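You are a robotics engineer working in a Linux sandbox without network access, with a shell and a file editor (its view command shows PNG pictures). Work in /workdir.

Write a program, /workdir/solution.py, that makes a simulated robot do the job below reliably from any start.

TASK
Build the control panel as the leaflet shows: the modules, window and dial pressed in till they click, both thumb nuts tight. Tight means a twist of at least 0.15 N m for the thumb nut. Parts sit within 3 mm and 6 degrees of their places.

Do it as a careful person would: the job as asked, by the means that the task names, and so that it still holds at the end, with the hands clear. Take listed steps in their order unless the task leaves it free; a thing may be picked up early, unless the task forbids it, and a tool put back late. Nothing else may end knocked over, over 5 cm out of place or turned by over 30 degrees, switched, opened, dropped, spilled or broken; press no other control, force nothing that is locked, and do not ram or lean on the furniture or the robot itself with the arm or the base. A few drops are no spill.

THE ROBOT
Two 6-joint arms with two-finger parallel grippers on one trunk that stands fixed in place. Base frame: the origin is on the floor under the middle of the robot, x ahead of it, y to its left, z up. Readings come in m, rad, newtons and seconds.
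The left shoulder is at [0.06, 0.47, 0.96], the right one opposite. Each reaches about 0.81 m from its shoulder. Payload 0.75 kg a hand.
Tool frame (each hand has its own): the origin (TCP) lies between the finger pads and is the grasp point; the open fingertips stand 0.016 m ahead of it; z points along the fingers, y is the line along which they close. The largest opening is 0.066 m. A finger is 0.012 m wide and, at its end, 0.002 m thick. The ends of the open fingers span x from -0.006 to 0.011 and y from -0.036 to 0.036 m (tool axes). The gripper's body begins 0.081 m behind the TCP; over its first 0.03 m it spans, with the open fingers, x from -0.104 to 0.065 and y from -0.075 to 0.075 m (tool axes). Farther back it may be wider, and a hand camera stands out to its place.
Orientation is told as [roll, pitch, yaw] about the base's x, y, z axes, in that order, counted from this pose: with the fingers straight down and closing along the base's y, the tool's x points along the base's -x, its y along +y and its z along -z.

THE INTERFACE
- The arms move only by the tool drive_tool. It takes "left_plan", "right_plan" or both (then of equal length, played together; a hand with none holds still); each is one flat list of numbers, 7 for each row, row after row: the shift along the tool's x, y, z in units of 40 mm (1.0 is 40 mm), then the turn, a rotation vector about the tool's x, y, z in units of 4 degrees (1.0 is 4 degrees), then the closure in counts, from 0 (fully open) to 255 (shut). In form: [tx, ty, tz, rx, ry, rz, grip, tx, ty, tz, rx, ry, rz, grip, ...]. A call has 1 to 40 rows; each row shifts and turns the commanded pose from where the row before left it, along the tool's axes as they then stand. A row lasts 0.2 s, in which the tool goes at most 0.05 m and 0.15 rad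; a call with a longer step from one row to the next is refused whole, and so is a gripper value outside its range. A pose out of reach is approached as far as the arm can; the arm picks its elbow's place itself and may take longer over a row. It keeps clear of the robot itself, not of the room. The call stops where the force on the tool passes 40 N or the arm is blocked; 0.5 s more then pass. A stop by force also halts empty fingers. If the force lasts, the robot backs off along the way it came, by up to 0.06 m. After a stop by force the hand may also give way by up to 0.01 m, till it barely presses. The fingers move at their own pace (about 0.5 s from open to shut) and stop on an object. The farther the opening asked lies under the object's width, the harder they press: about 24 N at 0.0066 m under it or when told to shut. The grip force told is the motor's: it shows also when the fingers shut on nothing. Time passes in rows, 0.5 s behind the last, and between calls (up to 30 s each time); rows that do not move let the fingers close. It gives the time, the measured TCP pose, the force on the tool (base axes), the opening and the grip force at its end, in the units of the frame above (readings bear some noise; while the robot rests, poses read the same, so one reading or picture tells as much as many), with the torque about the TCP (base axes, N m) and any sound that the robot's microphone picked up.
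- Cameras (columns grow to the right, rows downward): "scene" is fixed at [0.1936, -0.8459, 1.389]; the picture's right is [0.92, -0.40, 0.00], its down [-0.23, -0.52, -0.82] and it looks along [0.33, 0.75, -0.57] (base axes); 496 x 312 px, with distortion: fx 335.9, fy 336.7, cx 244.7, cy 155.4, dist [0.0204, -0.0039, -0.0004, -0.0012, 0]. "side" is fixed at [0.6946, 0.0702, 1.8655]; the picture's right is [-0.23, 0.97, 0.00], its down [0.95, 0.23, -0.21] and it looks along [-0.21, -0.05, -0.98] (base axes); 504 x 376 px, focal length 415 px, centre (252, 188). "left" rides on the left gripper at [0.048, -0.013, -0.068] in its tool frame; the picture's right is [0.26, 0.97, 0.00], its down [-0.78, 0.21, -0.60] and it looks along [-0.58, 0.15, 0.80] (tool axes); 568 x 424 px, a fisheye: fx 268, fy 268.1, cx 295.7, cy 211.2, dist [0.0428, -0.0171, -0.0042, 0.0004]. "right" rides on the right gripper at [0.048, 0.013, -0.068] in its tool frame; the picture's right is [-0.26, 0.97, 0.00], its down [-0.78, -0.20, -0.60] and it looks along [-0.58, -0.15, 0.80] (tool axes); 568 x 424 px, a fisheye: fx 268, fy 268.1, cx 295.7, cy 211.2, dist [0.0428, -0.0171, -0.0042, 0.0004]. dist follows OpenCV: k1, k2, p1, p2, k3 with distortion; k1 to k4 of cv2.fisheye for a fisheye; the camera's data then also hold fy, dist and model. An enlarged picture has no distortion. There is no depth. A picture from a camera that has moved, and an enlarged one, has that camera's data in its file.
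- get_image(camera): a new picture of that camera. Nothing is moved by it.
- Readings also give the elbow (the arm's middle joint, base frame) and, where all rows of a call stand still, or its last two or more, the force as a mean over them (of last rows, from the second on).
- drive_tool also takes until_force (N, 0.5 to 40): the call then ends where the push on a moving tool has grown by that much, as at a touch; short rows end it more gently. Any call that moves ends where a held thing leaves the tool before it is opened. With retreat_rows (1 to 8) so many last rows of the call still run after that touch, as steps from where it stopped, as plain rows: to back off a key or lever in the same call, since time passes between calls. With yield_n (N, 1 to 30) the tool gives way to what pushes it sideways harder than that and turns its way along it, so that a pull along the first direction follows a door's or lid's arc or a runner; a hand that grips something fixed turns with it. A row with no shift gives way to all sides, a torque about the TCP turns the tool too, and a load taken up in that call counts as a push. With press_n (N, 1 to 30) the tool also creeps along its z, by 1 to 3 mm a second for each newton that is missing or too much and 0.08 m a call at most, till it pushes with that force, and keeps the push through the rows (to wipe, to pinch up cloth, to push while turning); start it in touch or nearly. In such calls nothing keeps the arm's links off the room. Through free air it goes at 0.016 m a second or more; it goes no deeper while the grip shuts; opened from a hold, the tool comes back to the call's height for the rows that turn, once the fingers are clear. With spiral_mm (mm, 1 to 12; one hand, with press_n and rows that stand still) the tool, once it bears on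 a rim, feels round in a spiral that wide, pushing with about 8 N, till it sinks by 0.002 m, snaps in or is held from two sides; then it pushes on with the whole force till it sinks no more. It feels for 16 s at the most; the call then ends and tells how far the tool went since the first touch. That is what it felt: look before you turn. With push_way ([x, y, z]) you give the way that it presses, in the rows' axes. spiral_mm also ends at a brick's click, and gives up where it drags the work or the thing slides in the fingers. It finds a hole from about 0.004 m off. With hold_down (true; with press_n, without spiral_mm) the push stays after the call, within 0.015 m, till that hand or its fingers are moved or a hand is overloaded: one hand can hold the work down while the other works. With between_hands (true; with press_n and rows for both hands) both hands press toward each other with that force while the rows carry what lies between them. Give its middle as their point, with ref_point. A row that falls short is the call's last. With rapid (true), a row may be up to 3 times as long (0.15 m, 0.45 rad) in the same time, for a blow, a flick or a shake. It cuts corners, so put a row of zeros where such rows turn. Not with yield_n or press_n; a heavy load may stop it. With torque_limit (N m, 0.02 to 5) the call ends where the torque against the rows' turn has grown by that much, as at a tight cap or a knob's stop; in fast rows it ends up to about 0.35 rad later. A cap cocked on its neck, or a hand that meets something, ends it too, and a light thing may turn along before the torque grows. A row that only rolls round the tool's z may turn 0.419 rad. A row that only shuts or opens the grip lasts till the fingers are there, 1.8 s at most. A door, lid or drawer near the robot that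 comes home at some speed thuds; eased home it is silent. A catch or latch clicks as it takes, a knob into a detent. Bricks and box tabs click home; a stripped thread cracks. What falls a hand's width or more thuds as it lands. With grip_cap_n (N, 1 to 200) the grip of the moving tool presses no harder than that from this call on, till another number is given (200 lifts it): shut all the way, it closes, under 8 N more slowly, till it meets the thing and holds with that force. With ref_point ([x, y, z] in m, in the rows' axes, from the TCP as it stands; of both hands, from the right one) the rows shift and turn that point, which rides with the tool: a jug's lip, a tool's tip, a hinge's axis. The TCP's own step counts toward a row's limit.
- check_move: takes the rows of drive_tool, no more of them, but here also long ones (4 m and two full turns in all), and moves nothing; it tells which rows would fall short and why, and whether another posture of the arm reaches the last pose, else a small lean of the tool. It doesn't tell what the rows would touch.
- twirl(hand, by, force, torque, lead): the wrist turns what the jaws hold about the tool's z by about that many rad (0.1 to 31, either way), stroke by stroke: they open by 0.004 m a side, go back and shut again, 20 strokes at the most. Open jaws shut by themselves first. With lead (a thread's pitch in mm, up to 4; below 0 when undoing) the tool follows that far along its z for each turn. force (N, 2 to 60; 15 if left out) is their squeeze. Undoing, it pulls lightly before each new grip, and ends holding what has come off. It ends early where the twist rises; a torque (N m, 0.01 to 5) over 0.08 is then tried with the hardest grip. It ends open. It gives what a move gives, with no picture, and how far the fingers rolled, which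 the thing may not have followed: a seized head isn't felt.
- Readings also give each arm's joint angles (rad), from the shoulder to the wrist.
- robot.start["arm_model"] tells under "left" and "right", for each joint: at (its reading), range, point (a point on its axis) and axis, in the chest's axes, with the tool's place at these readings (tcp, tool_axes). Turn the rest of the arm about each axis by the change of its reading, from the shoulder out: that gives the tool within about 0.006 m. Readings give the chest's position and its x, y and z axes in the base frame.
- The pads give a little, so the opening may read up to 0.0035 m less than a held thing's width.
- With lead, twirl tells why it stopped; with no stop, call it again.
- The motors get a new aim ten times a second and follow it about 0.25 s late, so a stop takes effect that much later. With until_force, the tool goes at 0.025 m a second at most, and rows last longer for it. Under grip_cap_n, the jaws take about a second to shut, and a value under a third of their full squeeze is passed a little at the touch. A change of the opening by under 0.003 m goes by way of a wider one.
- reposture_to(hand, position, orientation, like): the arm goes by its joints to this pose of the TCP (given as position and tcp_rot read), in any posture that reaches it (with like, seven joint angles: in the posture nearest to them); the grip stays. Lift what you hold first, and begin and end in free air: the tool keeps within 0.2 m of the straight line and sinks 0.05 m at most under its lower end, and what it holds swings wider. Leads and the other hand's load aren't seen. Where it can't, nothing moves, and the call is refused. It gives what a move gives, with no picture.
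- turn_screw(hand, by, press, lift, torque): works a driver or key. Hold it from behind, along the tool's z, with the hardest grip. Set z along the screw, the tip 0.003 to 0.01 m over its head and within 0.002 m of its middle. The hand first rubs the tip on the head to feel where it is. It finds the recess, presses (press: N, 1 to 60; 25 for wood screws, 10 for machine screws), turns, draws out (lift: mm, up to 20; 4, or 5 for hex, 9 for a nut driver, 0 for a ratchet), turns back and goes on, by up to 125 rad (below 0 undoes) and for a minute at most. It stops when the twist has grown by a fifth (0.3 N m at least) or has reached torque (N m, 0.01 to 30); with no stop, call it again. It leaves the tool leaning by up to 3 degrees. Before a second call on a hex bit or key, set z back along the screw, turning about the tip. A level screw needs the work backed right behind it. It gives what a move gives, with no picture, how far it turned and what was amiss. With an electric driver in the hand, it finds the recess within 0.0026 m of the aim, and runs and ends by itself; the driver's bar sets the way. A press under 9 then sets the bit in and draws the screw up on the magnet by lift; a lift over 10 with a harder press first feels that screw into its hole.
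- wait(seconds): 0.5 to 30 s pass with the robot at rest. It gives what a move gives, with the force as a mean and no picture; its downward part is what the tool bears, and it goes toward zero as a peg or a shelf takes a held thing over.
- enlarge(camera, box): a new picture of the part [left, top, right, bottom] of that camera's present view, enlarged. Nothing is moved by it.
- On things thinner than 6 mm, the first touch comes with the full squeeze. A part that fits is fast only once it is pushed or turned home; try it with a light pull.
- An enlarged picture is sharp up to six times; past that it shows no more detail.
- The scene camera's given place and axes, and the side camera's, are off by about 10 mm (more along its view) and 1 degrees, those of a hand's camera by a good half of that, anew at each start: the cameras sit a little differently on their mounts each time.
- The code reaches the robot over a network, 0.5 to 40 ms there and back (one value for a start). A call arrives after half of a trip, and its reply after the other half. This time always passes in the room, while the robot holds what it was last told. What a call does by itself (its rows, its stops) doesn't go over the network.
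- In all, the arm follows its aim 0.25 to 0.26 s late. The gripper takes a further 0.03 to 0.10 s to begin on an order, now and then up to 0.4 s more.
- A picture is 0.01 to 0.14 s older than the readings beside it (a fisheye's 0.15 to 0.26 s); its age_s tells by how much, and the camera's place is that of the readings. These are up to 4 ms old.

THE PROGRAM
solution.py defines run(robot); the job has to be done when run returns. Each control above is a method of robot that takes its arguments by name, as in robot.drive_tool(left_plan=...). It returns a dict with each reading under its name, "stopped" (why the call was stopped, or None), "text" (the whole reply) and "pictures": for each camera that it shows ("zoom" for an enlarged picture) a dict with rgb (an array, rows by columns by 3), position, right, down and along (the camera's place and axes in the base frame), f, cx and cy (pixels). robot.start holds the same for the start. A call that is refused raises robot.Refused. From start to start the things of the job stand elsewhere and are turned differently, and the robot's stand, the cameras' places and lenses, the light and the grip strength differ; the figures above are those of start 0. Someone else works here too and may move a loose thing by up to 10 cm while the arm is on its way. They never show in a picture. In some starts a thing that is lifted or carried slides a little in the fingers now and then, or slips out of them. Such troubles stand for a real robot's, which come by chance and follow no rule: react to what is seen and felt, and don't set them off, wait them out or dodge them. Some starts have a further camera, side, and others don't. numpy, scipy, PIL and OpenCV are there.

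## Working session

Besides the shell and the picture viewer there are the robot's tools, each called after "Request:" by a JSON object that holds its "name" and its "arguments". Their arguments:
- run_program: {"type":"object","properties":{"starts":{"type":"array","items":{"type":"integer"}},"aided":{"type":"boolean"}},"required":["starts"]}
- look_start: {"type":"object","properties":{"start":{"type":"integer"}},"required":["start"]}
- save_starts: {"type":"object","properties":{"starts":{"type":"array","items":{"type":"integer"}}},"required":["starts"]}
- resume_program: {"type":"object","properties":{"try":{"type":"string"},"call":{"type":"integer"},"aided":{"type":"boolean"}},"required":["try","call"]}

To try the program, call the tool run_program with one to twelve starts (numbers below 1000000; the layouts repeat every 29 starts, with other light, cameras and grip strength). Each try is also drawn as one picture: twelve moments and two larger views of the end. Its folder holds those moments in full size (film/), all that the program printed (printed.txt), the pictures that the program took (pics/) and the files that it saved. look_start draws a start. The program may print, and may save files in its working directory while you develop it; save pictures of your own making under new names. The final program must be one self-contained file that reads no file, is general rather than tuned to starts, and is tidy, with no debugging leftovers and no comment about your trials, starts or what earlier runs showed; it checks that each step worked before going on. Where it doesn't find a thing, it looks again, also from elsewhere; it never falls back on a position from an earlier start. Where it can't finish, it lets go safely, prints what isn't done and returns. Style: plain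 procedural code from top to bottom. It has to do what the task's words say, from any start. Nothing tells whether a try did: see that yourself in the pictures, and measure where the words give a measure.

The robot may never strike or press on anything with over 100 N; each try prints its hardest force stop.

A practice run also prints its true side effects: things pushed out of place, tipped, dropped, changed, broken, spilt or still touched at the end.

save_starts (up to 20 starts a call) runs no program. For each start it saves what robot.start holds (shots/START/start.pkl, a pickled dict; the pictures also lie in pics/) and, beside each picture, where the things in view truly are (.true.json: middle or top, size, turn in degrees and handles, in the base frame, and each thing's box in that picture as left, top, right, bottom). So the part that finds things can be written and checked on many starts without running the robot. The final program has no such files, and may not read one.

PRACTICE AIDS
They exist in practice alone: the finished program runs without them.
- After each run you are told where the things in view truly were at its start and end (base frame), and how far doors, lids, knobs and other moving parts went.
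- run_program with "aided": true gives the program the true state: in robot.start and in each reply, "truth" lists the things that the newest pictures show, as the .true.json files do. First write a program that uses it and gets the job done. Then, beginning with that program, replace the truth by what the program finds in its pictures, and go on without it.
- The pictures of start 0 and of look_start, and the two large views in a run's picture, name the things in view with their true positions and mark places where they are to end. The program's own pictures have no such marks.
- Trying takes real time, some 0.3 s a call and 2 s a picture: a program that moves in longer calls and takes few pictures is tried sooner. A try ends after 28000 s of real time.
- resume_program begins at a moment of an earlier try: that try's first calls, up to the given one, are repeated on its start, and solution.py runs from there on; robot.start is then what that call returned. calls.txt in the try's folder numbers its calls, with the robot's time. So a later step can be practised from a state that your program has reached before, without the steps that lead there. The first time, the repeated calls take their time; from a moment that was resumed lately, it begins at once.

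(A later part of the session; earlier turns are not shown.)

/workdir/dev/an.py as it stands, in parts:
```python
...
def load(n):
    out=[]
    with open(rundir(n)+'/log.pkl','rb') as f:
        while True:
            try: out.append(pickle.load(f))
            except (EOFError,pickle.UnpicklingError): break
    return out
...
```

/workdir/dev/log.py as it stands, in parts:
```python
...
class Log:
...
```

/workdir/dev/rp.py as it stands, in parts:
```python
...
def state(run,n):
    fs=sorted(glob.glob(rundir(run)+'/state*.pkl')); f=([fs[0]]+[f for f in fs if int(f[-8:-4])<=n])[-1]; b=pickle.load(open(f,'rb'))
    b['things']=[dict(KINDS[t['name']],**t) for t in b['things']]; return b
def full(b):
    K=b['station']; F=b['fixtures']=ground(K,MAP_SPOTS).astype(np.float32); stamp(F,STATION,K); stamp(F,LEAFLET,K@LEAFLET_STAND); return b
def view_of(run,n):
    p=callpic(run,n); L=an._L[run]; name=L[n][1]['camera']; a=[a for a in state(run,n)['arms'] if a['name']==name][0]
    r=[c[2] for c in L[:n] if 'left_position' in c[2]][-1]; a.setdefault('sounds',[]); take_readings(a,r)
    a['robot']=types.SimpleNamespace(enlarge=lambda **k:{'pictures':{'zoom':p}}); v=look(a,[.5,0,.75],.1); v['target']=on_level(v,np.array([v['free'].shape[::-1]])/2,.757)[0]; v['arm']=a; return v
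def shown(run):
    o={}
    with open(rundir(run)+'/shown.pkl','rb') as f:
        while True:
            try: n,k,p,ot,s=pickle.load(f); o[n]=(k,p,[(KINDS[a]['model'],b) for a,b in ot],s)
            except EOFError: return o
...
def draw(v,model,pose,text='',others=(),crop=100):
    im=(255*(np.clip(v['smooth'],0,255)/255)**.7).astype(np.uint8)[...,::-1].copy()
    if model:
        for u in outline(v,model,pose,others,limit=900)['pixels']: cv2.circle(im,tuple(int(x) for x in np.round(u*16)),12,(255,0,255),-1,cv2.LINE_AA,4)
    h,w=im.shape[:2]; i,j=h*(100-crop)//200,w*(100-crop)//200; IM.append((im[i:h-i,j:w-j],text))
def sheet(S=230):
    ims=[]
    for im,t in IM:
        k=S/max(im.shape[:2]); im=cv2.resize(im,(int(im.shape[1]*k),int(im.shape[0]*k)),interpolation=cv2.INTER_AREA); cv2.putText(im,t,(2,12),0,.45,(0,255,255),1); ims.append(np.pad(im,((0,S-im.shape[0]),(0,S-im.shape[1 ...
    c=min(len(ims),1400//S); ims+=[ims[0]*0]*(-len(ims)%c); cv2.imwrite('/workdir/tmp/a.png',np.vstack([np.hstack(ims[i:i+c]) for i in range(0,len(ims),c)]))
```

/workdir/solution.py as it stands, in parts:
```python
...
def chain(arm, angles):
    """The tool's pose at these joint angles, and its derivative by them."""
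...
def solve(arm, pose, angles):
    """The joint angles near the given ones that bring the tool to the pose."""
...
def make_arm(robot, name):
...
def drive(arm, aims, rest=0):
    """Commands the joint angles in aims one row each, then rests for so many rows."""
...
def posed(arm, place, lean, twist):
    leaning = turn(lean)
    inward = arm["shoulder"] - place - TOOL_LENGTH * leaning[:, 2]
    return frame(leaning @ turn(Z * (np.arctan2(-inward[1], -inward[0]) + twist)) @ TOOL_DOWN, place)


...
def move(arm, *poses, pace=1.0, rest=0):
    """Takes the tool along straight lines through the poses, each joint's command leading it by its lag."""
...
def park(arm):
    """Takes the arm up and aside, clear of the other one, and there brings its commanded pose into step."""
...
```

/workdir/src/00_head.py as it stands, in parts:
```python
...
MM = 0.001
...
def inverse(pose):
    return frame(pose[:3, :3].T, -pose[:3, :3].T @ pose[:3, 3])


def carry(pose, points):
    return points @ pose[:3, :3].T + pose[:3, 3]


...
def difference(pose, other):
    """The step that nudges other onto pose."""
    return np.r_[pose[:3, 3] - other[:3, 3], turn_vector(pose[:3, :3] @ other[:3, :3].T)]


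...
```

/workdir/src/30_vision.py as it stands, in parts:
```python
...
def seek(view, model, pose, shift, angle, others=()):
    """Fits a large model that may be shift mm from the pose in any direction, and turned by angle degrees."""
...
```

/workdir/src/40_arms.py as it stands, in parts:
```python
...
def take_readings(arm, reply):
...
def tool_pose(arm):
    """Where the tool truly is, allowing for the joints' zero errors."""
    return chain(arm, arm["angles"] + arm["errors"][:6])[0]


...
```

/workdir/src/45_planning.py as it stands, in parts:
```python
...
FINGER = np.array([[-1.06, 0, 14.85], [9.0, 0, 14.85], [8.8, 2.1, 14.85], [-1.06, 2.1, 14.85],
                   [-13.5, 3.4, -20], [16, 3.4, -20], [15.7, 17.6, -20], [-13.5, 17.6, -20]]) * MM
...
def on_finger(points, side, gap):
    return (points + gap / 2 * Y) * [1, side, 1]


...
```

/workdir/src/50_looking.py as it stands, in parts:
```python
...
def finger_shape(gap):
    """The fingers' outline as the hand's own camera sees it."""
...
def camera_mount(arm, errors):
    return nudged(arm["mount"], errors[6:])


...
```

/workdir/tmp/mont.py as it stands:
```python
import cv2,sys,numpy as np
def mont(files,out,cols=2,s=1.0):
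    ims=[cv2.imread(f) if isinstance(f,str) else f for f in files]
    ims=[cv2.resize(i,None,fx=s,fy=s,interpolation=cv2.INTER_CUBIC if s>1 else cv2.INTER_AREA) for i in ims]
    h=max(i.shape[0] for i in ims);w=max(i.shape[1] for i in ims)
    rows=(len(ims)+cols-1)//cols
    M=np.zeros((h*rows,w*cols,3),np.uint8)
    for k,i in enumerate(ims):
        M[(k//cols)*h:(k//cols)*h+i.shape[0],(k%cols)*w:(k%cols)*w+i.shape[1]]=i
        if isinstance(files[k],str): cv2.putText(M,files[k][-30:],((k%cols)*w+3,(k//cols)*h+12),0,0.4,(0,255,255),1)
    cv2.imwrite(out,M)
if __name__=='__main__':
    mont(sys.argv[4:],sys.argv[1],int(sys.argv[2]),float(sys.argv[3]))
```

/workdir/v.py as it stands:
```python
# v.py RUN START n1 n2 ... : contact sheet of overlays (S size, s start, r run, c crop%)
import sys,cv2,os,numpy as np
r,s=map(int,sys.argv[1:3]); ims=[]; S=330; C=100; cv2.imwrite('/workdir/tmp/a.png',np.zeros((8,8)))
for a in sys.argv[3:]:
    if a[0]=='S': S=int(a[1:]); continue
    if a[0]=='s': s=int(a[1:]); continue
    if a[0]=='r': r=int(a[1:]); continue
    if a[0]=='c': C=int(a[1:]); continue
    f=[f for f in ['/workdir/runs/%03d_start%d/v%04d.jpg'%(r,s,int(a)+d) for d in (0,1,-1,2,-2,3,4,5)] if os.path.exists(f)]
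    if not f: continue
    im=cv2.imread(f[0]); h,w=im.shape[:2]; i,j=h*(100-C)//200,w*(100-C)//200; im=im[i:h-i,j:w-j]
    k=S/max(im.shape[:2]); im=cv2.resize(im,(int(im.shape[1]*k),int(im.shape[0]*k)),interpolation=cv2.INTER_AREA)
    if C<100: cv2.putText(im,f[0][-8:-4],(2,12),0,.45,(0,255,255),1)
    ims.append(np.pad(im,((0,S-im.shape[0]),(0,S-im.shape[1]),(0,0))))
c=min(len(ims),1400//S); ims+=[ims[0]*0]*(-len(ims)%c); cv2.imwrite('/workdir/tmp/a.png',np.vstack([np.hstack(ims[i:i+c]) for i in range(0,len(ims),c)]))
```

```bash
cd /workdir; cat src/50_looking.py; python3 v.py 20 13 S330 74 84 94; ls runs/020_start13 | head -30
```

```text
# ---------------------------------------------------------------- looking with the hands

REACH = 0.585


def finger_shape(gap):
    """The fingers' outline as the hand's own camera sees it."""
    rows = []
    for side in (-1, 1):
        corner = on_finger(FINGER, side, gap)
        for i, j, outward, face, count in ((0, 4, -X, -side * Y, 24), (0, 1, Z, -side * Y, 10), (2, 6, side * Y, X, 24)):
            for point in np.linspace(corner[i], corner[j], 2 * count + 1)[1::2]:
                rows.append([*point, *unit(corner[j] - corner[i]), *outward, *face, 0, -1, 1])
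    return {"edges": np.array(rows), "solids": []}


def picture_pose(picture):
    axes = np.transpose([picture["right"], picture["down"], picture["along"]])
    return frame(turn(turn_vector(axes)), picture["position"])


def camera_mount(arm, errors):
    return nudged(arm["mount"], errors[6:])


def look(arm, points, margin=0.0):
    """An enlarged picture of the points, and of margin metres round them, ready for fitting."""
    lens = arm["lens"]
    mount = camera_mount(arm, arm["errors"])
    seen = carry(inverse(tool_pose(arm) @ mount), np.atleast_2d(points))
    angle = np.arctan2(np.linalg.norm(seen[:, :2], axis=1), seen[:, 2])[:, None].clip(0, 1.2)
    radius = lens["f"] * angle * np.polyval([*lens["dist"][::-1], 1], angle ** 2)
    pixels = [lens["cx"], lens["cy"]] + radius * unit(seen[:, :2])
    border = lens["f"] * np.arctan(margin / np.linalg.norm(seen, axis=1, keepdims=True))
    height, width = lens["rgb"].shape[:2]
    low = np.clip((pixels - border).min(0), [50, 0], [width - 110, height - 80])
    high = np.clip((pixels + border).max(0), low + 80, [width - 30, height])
    picture = arm["robot"].enlarge(camera=arm["name"], box=[float(v) for v in (*low, *high)])["pictures"]["zoom"]
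    aim = arm["angles"] + arm["lag"]
    arm["angles"] = solve(arm, picture_pose(picture) @ inverse(arm["mount"]), arm["angles"])
    arm["lag"] = aim - arm["angles"]
    view = dict(make_view(picture, tool_pose(arm) @ mount), target=np.atleast_2d(points).mean(0), white=arm["white"])
    covered = np.zeros(view["free"].shape, np.uint8)
    for side in (-1, 1):
        for piece in (FINGER, KNUCKLE):
            corners = project(view, carry(inverse(mount), on_finger(piece, side, arm["gap"])))
            cv2.fillConvexPoly(covered, cv2.convexHull(corners.clip(-2e4, 2e4).astype(np.int32)), 1)
    view["free"] = cv2.distanceTransform(1 - covered, cv2.DIST_L2, 3) > 2 + 0.006 * view["f"]
    return view


def stretch(arm, poses):
    """How far the wrist lies from the shoulder."""
    return np.linalg.norm(poses[..., :3, 3] - TOOL_LENGTH * poses[..., :3, 2] - arm["shoulder"], axis=-1)


def viewpoint(arm, target, distance, twist=0.0, lean=-12.0, roll=0.0, slant=20.0):
    """A pose in reach from which the camera sees the target, slant degrees off the fingers' direction.

    The tool leans outward by lean degrees, or by more where the target is too far for that.
    """
    eye = camera_mount(arm, arm["errors"])[:3, 3]
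    spot = eye + distance * (np.cos(slant * DEG) * Z - np.sin(slant * DEG) * unit(eye * [1, 1, 0]))
    outward = unit((target - arm["shoulder"]) * [1, 1, 0])
    for lean in np.arange(lean, 60, 2):
        leaning = (lean * np.cross(-Z, outward) + roll * outward) * DEG
        pose = posed(arm, target, leaning, twist * DEG)
        pose = shifted(pose, target - carry(pose, spot))
        if stretch(arm, pose) < REACH - 0.015:
            break
    return pose


def park(arm):
    """Takes the arm up and aside, clear of the other one, and there brings its commanded pose into step."""
    pose = tool_pose(arm)
    wrist = carry(pose, -TOOL_LENGTH * Z) - arm["shoulder"]
    raised = unit(wrist * [1, 1, 0]) * min(np.linalg.norm(wrist[:2]), 0.53) + max(wrist[2], 0.13) * Z
    home = posed(arm, arm["shoulder"] + [0.28, 0, 0.02], np.zeros(3), 0.0)
    if np.linalg.norm(difference(home, pose)[:3]) > 0.04:
        move(arm, shifted(pose, raised - wrist), home)
    if not arm["in step"]:
        pose, angles = arm["read"], arm["angles"]
        take_readings(arm, arm["robot"].reposture_to(
            hand=arm["name"], position=pose[:3, 3].tolist(), like=np.insert(angles, 2, 0).tolist(),
            orientation=Rotation.from_matrix(pose[:3, :3] @ TOOL_DOWN).as_euler("xyz").tolist()))
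        arm["lag"], arm["in step"] = angles - arm["angles"], True
        note(" in step", arm["lag"] * 1e3)


# ---------------------------------------------------------------- calibration

BENCH_GUESS = 0.75
# Views of the board: distance, twist, lean, roll, slant.
CALIBRATION_VIEWS = [(0.24, 0, -10, 0, 20), (0.22, 35, 5, 8, 20), (0.20, 80, -5, 18, 22), (0.21, 135, 22, 0, 18),
                     (0.18, 45, 22, -14, 12), (0.21, -25, -12, -16, 22), (0.20, -85, 12, 0, 20)]


def green_patch(view):
    """Poses at which the largest green patch of the picture could be the board."""
    red, green, blue = np.log(view["smooth"] + 6).transpose(2, 0, 1)
    lit = green > np.median(green)
    patch = (green - red > np.median((green - red)[lit]) + 0.2) & (green - blue > np.median((green - blue)[lit]) + 0.1)
    labels, count = ndimage.label(ndimage.binary_closing(ndimage.binary_opening(patch), iterations=4))
    if not count:
        return []
    pixels = np.argwhere(labels == 1 + np.argmax(np.bincount(labels.ravel())[1:]))[:, ::-1]
    middle, sides, angle = cv2.minAreaRect(on_level(view, pixels, BENCH_GUESS + 0.01)[:, :2].astype(np.float32))
    yaw = angle * DEG + (np.pi / 2 if sides[1] > sides[0] else 0)
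    eye = view["pose"][:3, 3]
    return [frame(turn(Z * (yaw + half)), eye + scale * ([*middle, BENCH_GUESS + 0.01] - eye))
            for scale in (1, 0.296 / max(*sides, 0.15)) for half in (0, np.pi)]


def calibrate(arms, sightings, board):
    """The joints' zero errors, the cameras' mounting errors and the board's pose that explain the sightings."""
    scale = np.r_[np.tile(np.r_[np.array([2, 1, 1, 3, 3, 3]) * DEG, [6 * MM] * 3, [0.7 * DEG] * 3], len(arms)),
                  [50 * MM] * 3, 2 * DEG, 2 * DEG, 20 * DEG]
    level = frame(turn(Z * yaw_of(board)), board[:3, 3])

    def misfits(x):
        x = x * scale
        result = []
        for k, angles, seen, weights in sightings:
            errors = x[12 * k:12 * k + 12]
            camera = camera_mount(arms[k], errors)
            if angles is not None:
                camera = inverse(nudged(level, x[-6:])) @ chain(arms[k], angles + errors[:6])[0] @ camera
            misfit = weights @ difference(camera @ seen, np.eye(4))
            result.append(misfit / (1 + misfit @ misfit / 25) ** 0.25)
        return np.r_[np.concatenate(result), x / scale]

    start = np.r_[np.concatenate([arm["errors"] for arm in arms]), difference(board, level)]
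    x = least_squares(misfits, start / scale, max_nfev=8).x * scale
    for k, arm in enumerate(arms):
        arm["errors"] = x[12 * k:12 * k + 12]
    return nudged(level, x[-6:])


def sighting(view, found, noise):
    """A fitted pose in the camera's frame, and weights for its misfit in the thing's own axes."""
    axes = np.kron(np.eye(2), found["pose"][:3, :3])
    doubt = np.linalg.inv(axes.T @ found["information"] @ axes + np.eye(6)) + noise
    return inverse(view["pose"]) @ found["pose"], np.linalg.cholesky(np.linalg.inv(doubt)).T


def find_board(arm):
    for aside in (0.0, 0.2, -0.2):
        target = np.array([0.45, aside, BENCH_GUESS])
        move(arm, viewpoint(arm, target, 0.34, twist=np.sign(arm["shoulder"][1]) * 45), rest=2)
        guesses = green_patch(look(arm, target, 0.4))
        if guesses:
            view = look(arm, carry(guesses[0], BOARD["corners"]), 0.03)
            found = max((seek(view, BOARD, guess, 25, 4) for guess in guesses), key=lambda f: f["share"])
            if found["share"] > 0.55:
                return found["pose"]
    raise RuntimeError("the circuit board isn't found")


def calibrate_arms(arms):
    """Each hand looks at the board and at its own fingers from several sides. Gives the board's pose."""
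    sightings = []
    for arm in arms[::-1]:
        park(arm)
    for k, arm in enumerate(arms):
        park(arms[1 - k])
        side = np.sign(arm["shoulder"][1])
        expected = find_board(arm)
        board = board if k else expected
        good = 0
        for n, (distance, twist, lean, roll, slant) in enumerate(CALIBRATION_VIEWS):
            arm["grip"] = 90 * (n % 2)
            target = expected[:3, 3] + side * 0.05 * Y
            move(arm, viewpoint(arm, target, distance, side * twist, lean, side * roll, slant), rest=2)
            view = look(arm, [target, carry(tool_pose(arm), np.array([-0.06, 0, 0.12]))], 0.12)
            own = dict(view, pose=camera_mount(arm, arm["errors"]), free=np.ones_like(view["free"]), maps={})
            fingers = seek(own, finger_shape(arm["gap"]), np.eye(4), 14 if good < 2 else 3, 0)
            if fingers["share"] > 0.7:
                sightings.append((k, None, *sighting(own, fingers, spread(0.15, 0.1))))
            found = seek(view, BOARD, expected, *((20, 3) if good < 3 else (8, 0)))
            if found["share"] > 0.55:
                sightings.append((k, arm["angles"], *sighting(view, found, spread(0.5, 0.13))))
                expected = board = calibrate(arms, sightings, board)
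                good += 1
        if good < 4:
            raise RuntimeError(f"the {arm['name']} hand doesn't see the circuit board well enough")
    return board
calls.txt
film
film.png
log.pkl
notes.txt
pics
printed.txt
shown.pkl
solution.py
state0068.pkl
state0078.pkl
state0088.pkl
state0099.pkl
state0110.pkl
v0066.jpg
v0070.jpg
v0072.jpg
v0074.jpg
v0080.jpg
v0082.jpg
v0084.jpg
v0090.jpg
v0092.jpg
v0094.jpg
v0101.jpg
v0103.jpg
v0105.jpg
v0112.jpg
v0114.jpg
v0116.jpg[ WARN:0@0.020] global loadsave.cpp:1063 imwrite_ Unsupported depth image for selected encoder is fallbacked to CV_8U.
```

View /workdir/tmp/a.png

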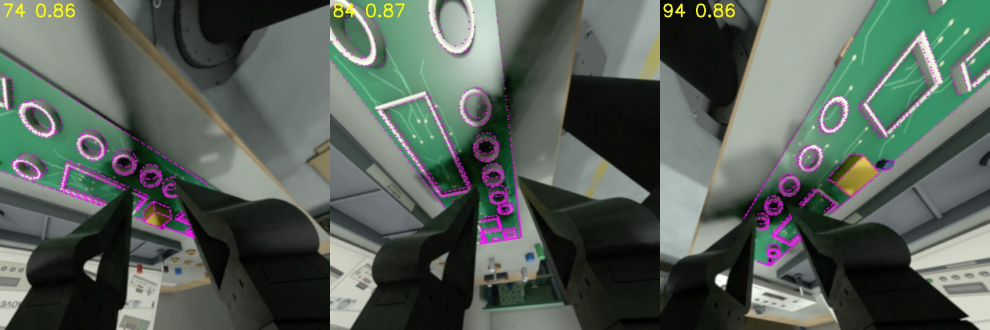

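```bash
cd /workdir/dev; cat rp.py an.py | head -80; cat > t1.py <<'E'
from rp import *
for run,pairs in (((20,13),((74,75),(74,76),(84,85),(94,95),(105,106),(116,117))),((20,6),((74,75),(84,85))),((20,3),((125,126),(125,127)))):
    L=load(run); S={s[0]:s for s in shown(run)}
    b=state(run,68 if run[1]!=3 else 69)
    for v,n in pairs:
        name,kw,r,_=L[n]; side=list(kw)[0][:-5]; arm=[a for a in b['arms'] if a['name']==side][0]
        take_readings(arm,r); T=inverse(S[v][2])@tool_pose(arm)
        print(run,n,'gap',round(arm['gap']/MM,1),'grip',round(kw[side+'_plan'][-1]),[np.round(carry(T,on_finger(FINGER[:2],s,arm['gap']))/MM,1).tolist() for s in(-1,1)],r[side+'_ft_force'])
E
python3 t1.py
```

```text
# replay helpers: from rp import * ; view(run,n), state(run,n), draw(), sheet()
import sys; sys.path.insert(0,'/workdir/dev')
import an,glob,pickle,types
from an import callpic,rundir,load
globals().update(an.lib()); U=np.repeat([MM,DEG],3); np.set_printoptions(precision=1,suppress=True,linewidth=200)
G=fit.__globals__; G['note']=lambda *a:None; G['show']=lambda *a:None; G['U']=U
def state(run,n):
    fs=sorted(glob.glob(rundir(run)+'/state*.pkl')); f=([fs[0]]+[f for f in fs if int(f[-8:-4])<=n])[-1]; b=pickle.load(open(f,'rb'))
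    b['things']=[dict(KINDS[t['name']],**t) for t in b['things']]; return b
def full(b):
    K=b['station']; F=b['fixtures']=ground(K,MAP_SPOTS).astype(np.float32); stamp(F,STATION,K); stamp(F,LEAFLET,K@LEAFLET_STAND); return b
def view_of(run,n):
    p=callpic(run,n); L=an._L[run]; name=L[n][1]['camera']; a=[a for a in state(run,n)['arms'] if a['name']==name][0]
    r=[c[2] for c in L[:n] if 'left_position' in c[2]][-1]; a.setdefault('sounds',[]); take_readings(a,r)
    a['robot']=types.SimpleNamespace(enlarge=lambda **k:{'pictures':{'zoom':p}}); v=look(a,[.5,0,.75],.1); v['target']=on_level(v,np.array([v['free'].shape[::-1]])/2,.757)[0]; v['arm']=a; return v
def shown(run):
    o={}
    with open(rundir(run)+'/shown.pkl','rb') as f:
        while True:
            try: n,k,p,ot,s=pickle.load(f); o[n]=(k,p,[(KINDS[a]['model'],b) for a,b in ot],s)
            except EOFError: return o
IM=[]
def draw(v,model,pose,text='',others=(),crop=100):
    im=(255*(np.clip(v['smooth'],0,255)/255)**.7).astype(np.uint8)[...,::-1].copy()
    if model:
        for u in outline(v,model,pose,others,limit=900)['pixels']: cv2.circle(im,tuple(int(x) for x in np.round(u*16)),12,(255,0,255),-1,cv2.LINE_AA,4)
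    h,w=im.shape[:2]; i,j=h*(100-crop)//200,w*(100-crop)//200; IM.append((im[i:h-i,j:w-j],text))
def sheet(S=230):
    ims=[]
    for im,t in IM:
        k=S/max(im.shape[:2]); im=cv2.resize(im,(int(im.shape[1]*k),int(im.shape[0]*k)),interpolation=cv2.INTER_AREA); cv2.putText(im,t,(2,12),0,.45,(0,255,255),1); ims.append(np.pad(im,((0,S-im.shape[0]),(0,S-im.shape[1]),(0,0))))
    c=min(len(ims),1400//S); ims+=[ims[0]*0]*(-len(ims)%c); cv2.imwrite('/workdir/tmp/a.png',np.vstack([np.hstack(ims[i:i+c]) for i in range(0,len(ims),c)]))
import pickle,glob,numpy as np,json,cv2,sys
from scipy.spatial.transform import Rotation as Rot
sys.path.insert(0,'/workdir/tmp')
from mont import mont
np.set_printoptions(precision=3,suppress=True,linewidth=200)
def rundir(n):
    if isinstance(n,tuple): return glob.glob('/workdir/runs/%03d_start%d'%n)[0]
    return n if isinstance(n,str) else sorted(glob.glob('/workdir/runs/%03d_*'%n))[0]
def load(n):
    out=[]
    with open(rundir(n)+'/log.pkl','rb') as f:
        while True:
            try: out.append(pickle.load(f))
            except (EOFError,pickle.UnpicklingError): break
    return out
def fk(m,q,chest=(0,0,.96)):
    R=np.eye(3);t=np.zeros(3);A=[];P=[]
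    for i in (0,1,3,4,5,6):
        a=np.array(m['axis'][i]);a/=np.linalg.norm(a);p=np.array(m['point'][i])
        A.append(R@a);P.append(R@p+t)
        Ri=Rot.from_rotvec(a*(q[i]-m['at'][i])).as_matrix()
        t=R@(p-Ri@p)+t;R=R@Ri
    p=R@np.array(m['tcp'])+t
    A=np.array(A);P=np.array(P)
    J=np.vstack([np.cross(A,p-P).T,A.T])
    return p+chest,R@np.array(m['tool_axes']).T,J
def lib(pattern='[0-9]*'):
    g={}
    for f in sorted(glob.glob('/workdir/src/%s.py'%pattern)): exec(compile(open(f).read(),f,'exec'),g)
    return g
def pic(run,name):
    if isinstance(name,int): name='%03d_zoom'%name
    b=rundir(run)+'/pics/'+name
    p=json.load(open(b+'.json')); p['rgb']=cv2.imread(b+'.png')[...,::-1].copy()
    for k in ('position','right','down','along'): p[k]=np.array(p[k])
    T=np.eye(4); U,_,V=np.linalg.svd(np.array([p['right'],p['down'],p['along']]).T); T[:3,:3]=U@V; T[:3,3]=p['position']; p['T']=T
    return p
def truth(run):
    T={}
    for t in load(run)[0][2]['truth']: T.setdefault(t['name'],[]).append(t)
    return T
def tpose(t):
    P=np.eye(4); P[:3,:3]=Rot.from_euler('z',t['yaw'],degrees=True).as_matrix(); P[:3,3]=[*t['centre'][:2],t['foot_top_z'][0]]; return P
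def draw(G,view,items,gamma=.7,txt=None):
    im=(255*(np.clip(view['smooth'],0,255)/255)**gamma).astype(np.uint8)[...,::-1].copy()
    im[~view['free']]=im[~view['free']]//2+np.uint8([50,0,0])
    for k,(m,P) in enumerate(items):
        for u in G['outline'](view,m,P,[it for j,it in enumerate(items) if j!=k],limit=1500)['pixels']:Traceback (most recent call last):
  File "/workdir/dev/t1.py", line 3, in <module>
    L=load(run); S={s[0]:s for s in shown(run)}
                    ~^^^
TypeError: 'int' object is not subscriptable
```

```bash
cd /workdir/dev; sed -i 's/S={s\[0\]:s for s in shown(run)}/S=shown(run)/; s/S\[v\]\[2\]/S[v][1]/' t1.py; python3 t1.py
```

```text
(20, 13) 75 gap 35.3 grip 117 [[[14.7, -8.0, 11.0], [21.7, -15.0, 9.2]], [[-10.4, -32.8, 11.0], [-3.4, -39.8, 9.2]]] [-1.5, -1.0, 21.6]
(20, 13) 76 gap 35.7 grip 117 [[[13.1, -9.3, 11.1], [20.1, -16.3, 9.3]], [[-12.1, -34.6, 11.1], [-5.1, -41.6, 9.3]]] [-7.7, -11.4, 24.1]
(20, 13) 85 gap 35.3 grip 117 [[[0.8, -8.5, 11.2], [10.7, -8.5, 9.4]], [[0.8, -43.8, 11.2], [10.7, -43.8, 9.4]]] [-9.2, -9.2, 21.5]
(20, 13) 95 gap 36.0 grip 117 [[[50.7, -37.1, 10.0], [43.6, -44.2, 9.9]], [[25.2, -11.6, 9.7], [18.1, -18.8, 9.6]]] [-1.4, -2.2, 21.4]
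(20, 13) 106 gap 34.6 grip 117 [[[18.6, -15.8, 10.0], [25.7, -8.7, 10.0]], [[43.0, -40.4, 9.9], [50.1, -33.3, 9.9]]] [-9.1, -11.6, 18.8]
(20, 13) 117 gap 35.1 grip 117 [[[8.4, -42.8, 9.9], [-1.5, -42.8, 11.6]], [[8.6, -7.7, 9.9], [-1.4, -7.7, 11.7]]] [-4.1, -6.5, 20.5]
(20, 6) 75 gap 35.7 grip 117 [[[40.9, -11.2, 13.4], [47.9, -18.2, 11.6]], [[15.6, -36.5, 13.3], [22.6, -43.5, 11.5]]] [-7.8, -10.2, 21.1]
(20, 6) 85 gap 35.6 grip 117 [[[28.9, -9.4, 3.4], [38.9, -9.4, 1.7]], [[28.9, -45.0, 3.6], [38.8, -45.0, 1.9]]] [-4.2, -6.9, 11.5]
(20, 3) 126 gap 36.1 grip 117 [[[17.7, -36.2, 11.3], [10.6, -43.3, 11.3]], [[-7.8, -10.7, 11.2], [-14.9, -17.8, 11.3]]] [-9.9, 8.5, 29.2]
(20, 3) 127 gap 35.9 grip 117 [[[20.3, -33.0, 1.9], [13.2, -40.1, 1.8]], [[-5.1, -7.6, 2.0], [-12.2, -14.7, 1.9]]] [-5.3, 5.5, 18.6]
```

```bash
cd /workdir/dev; cat ../src/30_vision.py; cat > t2.py <<'E'
from rp import *
run=(20,13); L=load(run)
for n,c in enumerate(L[:30]):
    if c[0]=='enlarge' and c[1]['camera']=='right' and n>7:
        v=view_of(run,n); a=v['arm']
        own=dict(v,pose=camera_mount(a,a['errors']),free=np.ones_like(v['free']),maps={})
        f=seek(own,finger_shape(a['gap']),np.eye(4),14,0)
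        print(n,f['share'],difference(f['pose'],np.eye(4))/U)
        draw(own,finger_shape(a['gap']),np.eye(4),str(n))
sheet(345)
E
python3 t2.py
```

```text
# ---------------------------------------------------------------- fitting shapes to pictures

def project(view, points):
    """Pixels of points that are given in the camera's frame."""
    return points[..., :2] / np.maximum(points[..., 2:], 1e-3) * view["f"] + view["centre"]


def on_level(view, pixels, height):
    """Where the rays through the pixels meet the level at that height."""
    rays = np.c_[(pixels - view["centre"]) / view["f"], np.ones(len(pixels))] @ view["pose"][:3, :3].T
    eye = view["pose"][:3, 3]
    return eye + rays * ((height - eye[2]) / np.minimum(rays[:, 2:], -1e-3))


def sample(image, pixels):
    pixels = pixels.astype(np.float32)
    return cv2.remap(image, pixels[..., 0], pixels[..., 1], cv2.INTER_LINEAR, borderMode=cv2.BORDER_REPLICATE)


def in_sight(view, pixels):
    """Which pixels lie in the picture and not on the hand's own fingers."""
    height, width = view["free"].shape
    column, row = np.round(pixels).astype(int).T
    inside = (column > 2) & (column < width - 3) & (row > 2) & (row < height - 3)
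    return inside & view["free"][np.clip(row, 0, height - 1), np.clip(column, 0, width - 1)]


def outline(view, model, pose, others=(), limit=600, clip=True):
    """The model's visible edge points, their normals in the picture, their shades and weights."""
    to_camera = inverse(view["pose"]) @ pose
    eye = inverse(to_camera)[:3, 3]
    edges = model["edges"]
    points, keep = edge_points(edges, eye)
    seen = carry(to_camera, points)
    keep &= seen[:, 2] > 0.02
    if clip:
        keep &= in_sight(view, project(view, seen))
    index = np.flatnonzero(keep)
    if len(index) > limit:
        index = index[np.linspace(0, len(index) - 1, limit).astype(int)]
    index = index[~hidden(model, points[index], eye)]
    for other_model, other_pose in others:
        over = inverse(other_pose) @ pose
        index = index[~hidden(other_model, carry(over, points[index]), carry(over, eye))]
    edges, seen = edges[index], seen[index]
    pixels = project(view, seen)
    along = unit(project(view, seen + 1e-4 * edges[:, 3:6] @ to_camera[:3, :3].T) - pixels)
    outward = project(view, seen + 1e-4 * edges[:, 6:9] @ to_camera[:3, :3].T) - pixels
    normals = along[:, ::-1] * [1, -1]
    normals[(normals * outward).sum(1) < 0] *= -1
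    return {"index": index, "points": points[index], "pixels": pixels, "normals": normals,
            "shade": edges[:, 13], "weight": edges[:, 14]}


def edge_candidates(view, line, reach):
    """The edges in the picture along each normal: their offsets in pixels and strengths from 0 to 1."""
    steps = np.arange(-reach - 2, reach + 3)
    normals = line["normals"]
    spots = line["pixels"][:, None] + steps[:, None] * normals[:, None]
    aside = 1.6 * normals[:, None, ::-1] * [1, -1]
    profile = sum(sample(view["smooth"], spots + k * aside) for k in (-1, 0, 1)) / 3
    slope = (profile[:, 2:] - profile[:, :-2]) / 2
    size = np.sqrt((slope ** 2).mean(2))
    size[slope.sum(2) * line["shade"][:, None] > 0] *= 0.1
    before, here, after = size[:, :-2], size[:, 1:-1], size[:, 2:]
    floor = view["noise"] + 0.012 * profile[:, 2:-2].mean(2)
    peak = (here > before) & (here >= after) & (here > floor)
    offsets = steps[2:-2] + np.clip(0.5 * (after - before) / (2 * here - before - after + 1e-6), -0.5, 0.5)
    strength = np.where(peak, (here - floor) / (here + 1.5 * floor), 0)
    best = np.argsort(-strength, axis=1)[:, :6]
    return np.take_along_axis(offsets, best, 1), np.take_along_axis(strength, best, 1)


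def edge_motion(view, line, pose):
    """How far the pose has moved the outline along its normals, and the derivative by a step."""
    arms = line["points"] @ pose[:3, :3].T
    seen = carry(inverse(view["pose"]), arms + pose[:3, 3])
    normals = line["normals"]
    moved = ((project(view, seen) - line["pixels"]) * normals).sum(1)
    slope = np.c_[normals, -(normals * seen[:, :2]).sum(1) / seen[:, 2]] * (view["f"] / seen[:, 2:])
    slope = slope @ view["pose"][:3, :3].T
    return moved, np.c_[slope, np.cross(arms, slope)]


def fit(view, model, pose, doubt, others=(), reach=12):
    """Draws the model onto the edges of the picture, held to the given pose as its doubt says.

    Gives the pose, the information that the picture adds, and the share of the outline that lies on an edge.
    """
    stiffness, prior = np.linalg.inv(doubt), pose
    for reach, widths in ((reach, np.geomspace(reach / 2, 1.6, 8)), (5, (2.0, 1.5, 1.2, 1.0, 1.0))):
        line = outline(view, model, pose, others)
        if len(line["points"]) < 16:
            return {"pose": pose, "information": np.zeros((6, 6)), "share": 0.0}
        offsets, strength = edge_candidates(view, line, int(reach))
        for width in widths:
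            moved, slope = edge_motion(view, line, pose)
            misses = offsets - moved[:, None]
            votes = strength * np.exp(-0.5 * (misses / width) ** 2)
            total = votes.sum(1)
            weights = line["weight"] / (total + 0.15) * min(1.0, 60 / len(total)) / (0.6 * width) ** 2
            information = slope.T @ (slope * (weights * total)[:, None])
            pull = slope.T @ (weights * (votes * misses).sum(1)) + stiffness @ difference(prior, pose)
            pose = nudged(pose, np.linalg.solve(information + stiffness, pull))
    found = (np.minimum(3 * strength, 1) * np.exp(-0.5 * (misses / 1.5) ** 2)).max(1)
    return {"pose": pose, "information": information, "share": np.average(found, weights=line["weight"])}


def directions(image, noise):
    """The direction of the edge at each pixel as a doubled angle, weighted by its clearness."""
    dx, dy = (cv2.Sobel(image, cv2.CV_32F, *order, scale=1 / 8) for order in ((1, 0), (0, 1)))
    xx, yy, xy, light = (v @ np.full(3, 1 / 3, np.float32) for v in (dx * dx, dy * dy, dx * dy, image))
    doubled = np.dstack([xx - yy, 2 * xy]) / (xx + yy + (noise + 0.03 * light) ** 2)[..., None]
    return cv2.GaussianBlur(doubled, (0, 0), 0.7)


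def direction_map(view, shrink):
    if shrink not in view["maps"]:
        image = cv2.resize(view["smooth"], None, fx=1 / shrink, fy=1 / shrink, interpolation=cv2.INTER_AREA)
        free = cv2.resize(view["free"].astype(np.float32), image.shape[1::-1], interpolation=cv2.INTER_AREA)
        view["maps"][shrink] = directions(image, view["noise"]) * free[..., None]
    return view["maps"][shrink]


def slide(view, model, pose, radius, shrink, others=()):
    """Slides the model's outline up to radius pixels over the picture; gives the best score and pose."""
    line = outline(view, model, pose, others, limit=260)
    if len(line["index"]) < 12:
        return -1.0, pose
    span = int(np.ceil(radius / shrink))
    padded = np.pad(direction_map(view, shrink), ((span + 1,) * 2, (span + 1,) * 2, (0, 0)))
    nx, ny = line["normals"].T
    wanted = (np.c_[nx * nx - ny * ny, 2 * nx * ny] * line["weight"][:, None]).astype(np.float32)
    column, row = (np.round((line["pixels"] + 0.5) / shrink - 0.5).astype(int) + 1).T
    windows = np.lib.stride_tricks.sliding_window_view(padded, (2 * span + 1,) * 2, axis=(0, 1))
    scores = np.tensordot(wanted, windows[row, column], 2) / line["weight"].sum()
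    steps = np.arange(-span, span + 1)
    scores -= 0.04 * (steps[:, None] ** 2 + steps ** 2) / span ** 2
    i, j = np.unravel_index(np.argmax(scores), scores.shape)
    middle = line["pixels"].mean(0) - view["centre"]
    rays = unit(np.array([[*middle, view["f"]], [*(middle + shrink * steps[[j, i]]), view["f"]]]))
    depth = carry(inverse(view["pose"]) @ pose, line["points"]).mean(0)
    return float(scores[i, j]), shifted(pose, view["pose"][:3, :3] @ (rays[1] - rays[0]) * np.linalg.norm(depth))


def seek(view, model, pose, shift, angle, others=()):
    """Fits a large model that may be shift mm from the pose in any direction, and turned by angle degrees."""
    sight = pose[:3, 3] - view["pose"][:3, 3]
    radius = shift * MM * view["f"] / np.linalg.norm(sight)
    guesses = [nudged(pose, np.r_[depth * MM * unit(sight), yaw * DEG * Z])
               for depth in np.linspace(-0.7, 0.7, 2 * (shift // 8) + 1) * shift * (shift >= 8)
               for yaw in np.linspace(-angle, angle, 2 * int(angle / 1.5) + 1)]
    slid = sorted((slide(view, model, guess, radius, 3, others) for guess in guesses), key=lambda s: -s[0])
    return max((fit(view, model, guess, spread(shift, max(angle, 2)), others) for _, guess in slid[:3]),
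               key=lambda found: found["share"])


def make_view(picture, pose):
    """Prepares an enlarged picture, taken by a camera at pose, for fitting."""
    image = picture["rgb"].astype(np.float32)
    smooth = cv2.GaussianBlur(image, (0, 0), 0.8)
    noise = 1.5 * float(np.median(np.abs(smooth[::4, 2:] - smooth[::4, :-2])))
    return {"smooth": smooth, "noise": max(noise, 0.3), "f": picture["f"], "pose": pose, "maps": {},
            "centre": np.array([picture["cx"], picture["cy"]]) - 0.5, "free": np.ones(image.shape[:2], bool)}
9 0.9507027126154736 [-2.7 -2.9  7.4 -0.6  0.2 -2.2]
11 0.963532174919611 [-2.9 -2.9  7.4 -0.6  0.1 -2.2]
13 0.9901144398937338 [-2.7 -2.9  7.2 -0.6  0.1 -2.2]
15 0.8773792525553911 [-2.9 -2.8  7.6 -0.5  0.1 -2.1]
17 0.9536936594493116 [-2.7 -2.8  7.2 -0.4  0.2 -2.1]
19 0.9363893839355594 [-2.9 -2.9  7.8 -0.4  0.2 -2.1]
21 0.7561298848574678 [-2.9 -3.   7.7 -0.7  0.2 -2.4]
```

View /workdir/tmp/a.png

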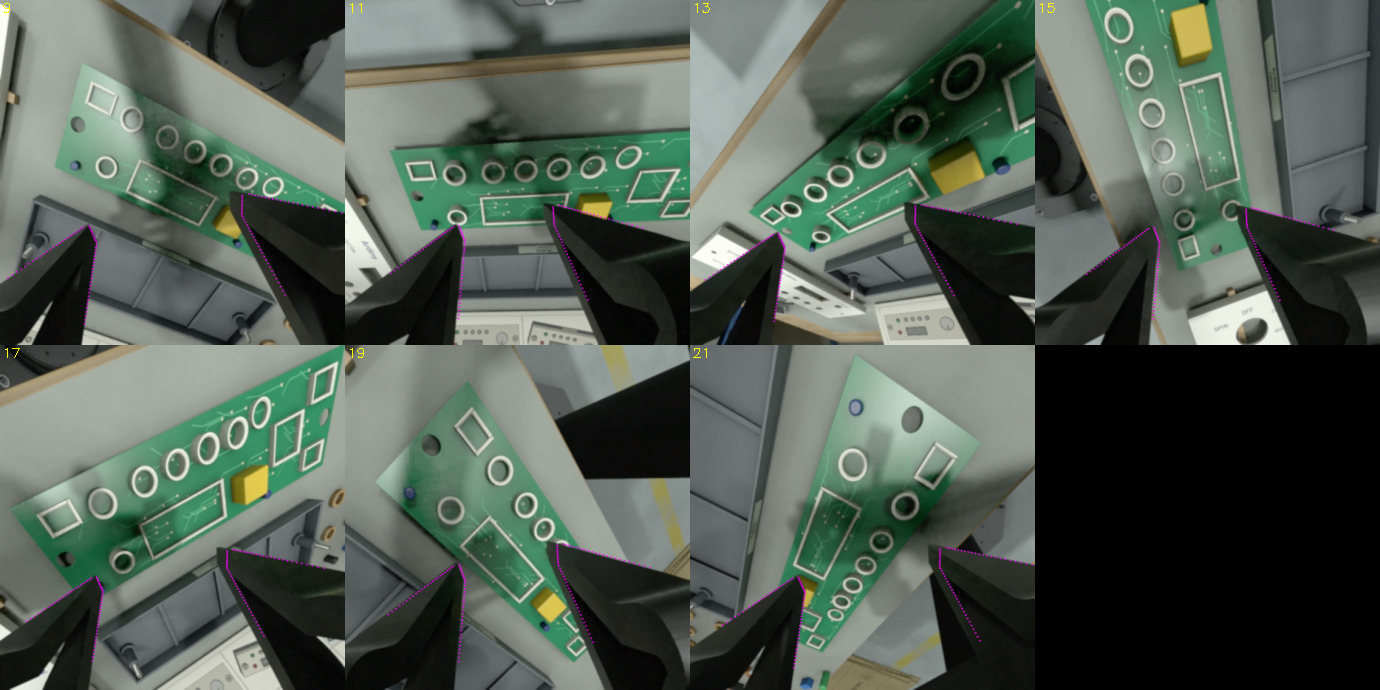

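```bash
cd /workdir; cat > dev/e12.py <<'E'


def run(robot):
    robot = Log(robot)
    arms = [make_arm(robot, name) for name in ("right", "left")]
    for arm in arms: park(arm)
    rng=np.random.default_rng(0); out=[]
    def go(arm,tag,aims,rest=0):
        r=drive(arm,aims,rest); out.append((arm['name'],tag,np.array(aims),arm['angles'].copy(),r[arm['name']+'_ft_force'],r[arm['name']+'_torque'],r['time'],chain(arm,arm['angles'])[1]))
    for arm,rad in zip(arms*2,(0.52,0.36,0.36,0.52)):
        P=posed(arm,arm['shoulder']+[rad,0,-0.08],np.zeros(3),0.0); move(arm,P); q=solve(arm,P,arm['angles'])
        step=np.array([2.5,7,5,2.5,3.5,3])*1e-3
        for k in [*range(0,10),*range(10,-10,-1),*range(-10,5)]: go(arm,('stair',rad),[q+k*step])
        for k in range(5): go(arm,('still',rad),[q+4*step],2)
        for k in range(24): go(arm,('random',rad),[q+rng.uniform(-10,10,6)*step])
        for k in range(10):
            c=q+rng.uniform(-5,5,6)*step
            go(arm,('dither',rad),[c]+[c+(-1)**i*a*step for i,a in enumerate(np.linspace(5,1.5,8))]+[c])
    pickle.dump(out,open('hyst.pkl','wb'))
E
cat src/*.py dev/log.py dev/e12.py > solution.py
```

```text
(no output)
```

Request:
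{"name": "run_program", "arguments": {"starts": [3,6]}}

```text
start 3: the program crashed; ended at 8 s after 5 calls; force stops 1, the hardest at 41 N; side effects: none; picture: runs/021_start3/film.png
truly, at the start (base frame, m): panel housing middle [0.527, 0.202, 0.771], turned -90.0 degrees; circuit board middle [0.392, 0.206, 0.767], turned -90.0 degrees; grey push button middle [0.313, 0.589, 0.764], turned -159.0 degrees; grey push button middle [0.306, 0.548, 0.764], turned -28.0 degrees; grey push button middle [0.31, 0.372, 0.764], turned 176.0 degrees; grey push button middle [0.55, 0.624, 0.764], turned -59.0 degrees; green push button middle [0.606, 0.376, 0.764], turned -121.0 degrees; red push button middle [0.334, 0.509, 0.764], turned -179.0 degrees; light ring middle [0.575, 0.539, 0.754], turned -87.0 degrees; fascia middle [0.494, -0.046, 0.764], turned 0.0 degrees; display module middle [0.429, 0.621, 0.758], turned 82.0 degrees; selector switch middle [0.398, 0.525, 0.767], turned 101.0 degrees; relay middle [0.617, 0.201, 0.757], turned 49.0 degrees; relay middle [0.545, 0.435, 0.757], turned -136.0 degrees; coding plug middle [0.454, 0.402, 0.757], turned 165.0 degrees; buzzer middle [0.311, 0.416, 0.756], turned 149.0 degrees
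truly, at the end (base frame, m): panel housing middle [0.527, 0.202, 0.771], turned -90.0 degrees; circuit board middle [0.392, 0.206, 0.767], turned -90.0 degrees; grey push button middle [0.313, 0.589, 0.764], turned -159.0 degrees; grey push button middle [0.306, 0.548, 0.764], turned -28.0 degrees; grey push button middle [0.31, 0.372, 0.764], turned 176.0 degrees; grey push button middle [0.55, 0.624, 0.764], turned -59.0 degrees; green push button middle [0.606, 0.376, 0.764], turned -121.0 degrees; red push button middle [0.334, 0.509, 0.764], turned -179.0 degrees; light ring middle [0.575, 0.539, 0.754], turned -87.0 degrees; fascia middle [0.494, -0.046, 0.764], turned 0.0 degrees; display module middle [0.429, 0.621, 0.758], turned 82.0 degrees; selector switch middle [0.398, 0.525, 0.767], turned 101.0 degrees; relay middle [0.617, 0.201, 0.757], turned 49.0 degrees; relay middle [0.545, 0.435, 0.757], turned -136.0 degrees; coding plug middle [0.454, 0.402, 0.757], turned 165.0 degrees; buzzer middle [0.311, 0.416, 0.756], turned 149.0 degrees
Traceback (most recent call last):
  File "solution.py", line 1970, in run
    P=posed(arm,arm['shoulder']+[rad,0,-0.08],np.zeros(3),0.0); move(arm,P); q=solve(arm,P,arm['angles'])
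                                                                ~~~~^^^^^^^
  File "solution.py", line 789, in move
    drive(arm, aims, rest)
    ~~~~~^^^^^^^^^^^^^^^^^
  File "solution.py", line 739, in drive
    raise RuntimeError(reply["stopped"])
RuntimeError: stopped in row 7 (right hand): the force on the tool passed its limit at 41 N (the readings are from after the stop); the commanded pose is now the measured one

start 6: the program ran to its end; ended at 357 s after 344 calls; force stops 0; side effects: none; picture: runs/021_start6/film.png
truly, at the start (base frame, m): panel housing middle [0.498, -0.048, 0.771], turned -91.0 degrees; circuit board middle [0.363, -0.04, 0.767], turned -91.0 degrees; grey push button middle [0.394, 0.168, 0.764], turned 55.0 degrees; grey push button middle [0.293, 0.217, 0.764], turned -4.0 degrees; grey push button middle [0.358, 0.24, 0.764], turned 148.0 degrees; grey push button middle [0.518, 0.255, 0.764], turned -64.0 degrees; green push button middle [0.499, 0.166, 0.764], turned 119.0 degrees; red push button middle [0.367, 0.271, 0.764], turned -85.0 degrees; light ring middle [0.562, 0.311, 0.754], turned 27.0 degrees; fascia middle [0.421, -0.313, 0.76], turned -1.0 degrees; display module middle [0.364, 0.316, 0.758], turned 6.0 degrees; selector switch middle [0.476, 0.373, 0.767], turned 96.0 degrees; relay middle [0.404, 0.398, 0.757], turned -32.0 degrees; relay middle [0.598, 0.123, 0.757], turned -172.0 degrees; coding plug middle [0.294, 0.361, 0.757], turned -22.0 degrees; buzzer middle [0.369, 0.382, 0.756], turned -101.0 degrees
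truly, at the end (base frame, m): panel housing middle [0.498, -0.048, 0.771], turned -91.0 degrees; circuit board middle [0.363, -0.04, 0.767], turned -91.0 degrees; grey push button middle [0.394, 0.168, 0.764], turned 55.0 degrees; grey push button middle [0.293, 0.217, 0.764], turned -4.0 degrees; grey push button middle [0.358, 0.24, 0.764], turned 148.0 degrees; grey push button middle [0.518, 0.255, 0.764], turned -64.0 degrees; green push button middle [0.499, 0.166, 0.764], turned 119.0 degrees; red push button middle [0.367, 0.271, 0.764], turned -85.0 degrees; light ring middle [0.562, 0.311, 0.754], turned 27.0 degrees; fascia middle [0.421, -0.313, 0.76], turned -1.0 degrees; display module middle [0.364, 0.316, 0.758], turned 6.0 degrees; selector switch middle [0.476, 0.373, 0.767], turned 96.0 degrees; relay middle [0.404, 0.398, 0.757], turned -32.0 degrees; relay middle [0.598, 0.123, 0.757], turned -172.0 degrees; coding plug middle [0.294, 0.361, 0.757], turned -22.0 degrees; buzzer middle [0.369, 0.382, 0.756], turned -101.0 degrees
```

```bash
cd /workdir/dev; python3 -c "import matplotlib; print(matplotlib.__version__)"; cat > t3.py <<'E'
import pickle,numpy as np,cv2
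O=pickle.load(open('/workdir/runs/021_start6/hyst.pkl','rb'))
im=np.full((4*220,6*230,3),255,np.uint8); sc=np.array([2.5,7,5,2.5,3.5,3])*1e-3
for i,(name,rad) in enumerate((('right',.52),('right',.36),('left',.52),('left',.36))):
    R=[o for o in O if o[0]==name and o[1][1]==rad]; q=R[0][2][0]
    for j in range(6):
        P=lambda c,m:(int(230*j+115+c/sc[j]*10),int(220*i+110-m/sc[j]*16))
        cv2.line(im,P(-10*sc[j],0),P(10*sc[j],0),(180,180,180))
        for l in range(-40,41,10):
            if abs(l*1e-3/sc[j])<6.5: cv2.putText(im,str(l),P(-11*sc[j],l*1e-3),0,.33,(0,0,0)); cv2.line(im,P(-9*sc[j],l*1e-3),P(10*sc[j],l*1e-3),(230,230,230))
        pts=[P(o[2][-1][j]-q[j],o[2][-1][j]-o[3][j]) for o in R if o[1][0] in('stair','still')]
        cv2.polylines(im,[np.array(pts)],False,(255,0,0))
        for o in R:
            cv2.circle(im,P(o[2][-1][j]-q[j],o[2][-1][j]-o[3][j]),2,{'stair':(255,0,0),'still':(0,0,0),'random':(0,0,255),'dither':(0,160,0)}[o[1][0]],-1)
cv2.imwrite('/workdir/tmp/a.png',im)
E
python3 t3.py
```

```text
Traceback (most recent call last):
  File "<string>", line 1, in <module>
    import matplotlib; print(matplotlib.__version__)
    ^^^^^^^^^^^^^^^^^
ModuleNotFoundError: No module named 'matplotlib'
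```

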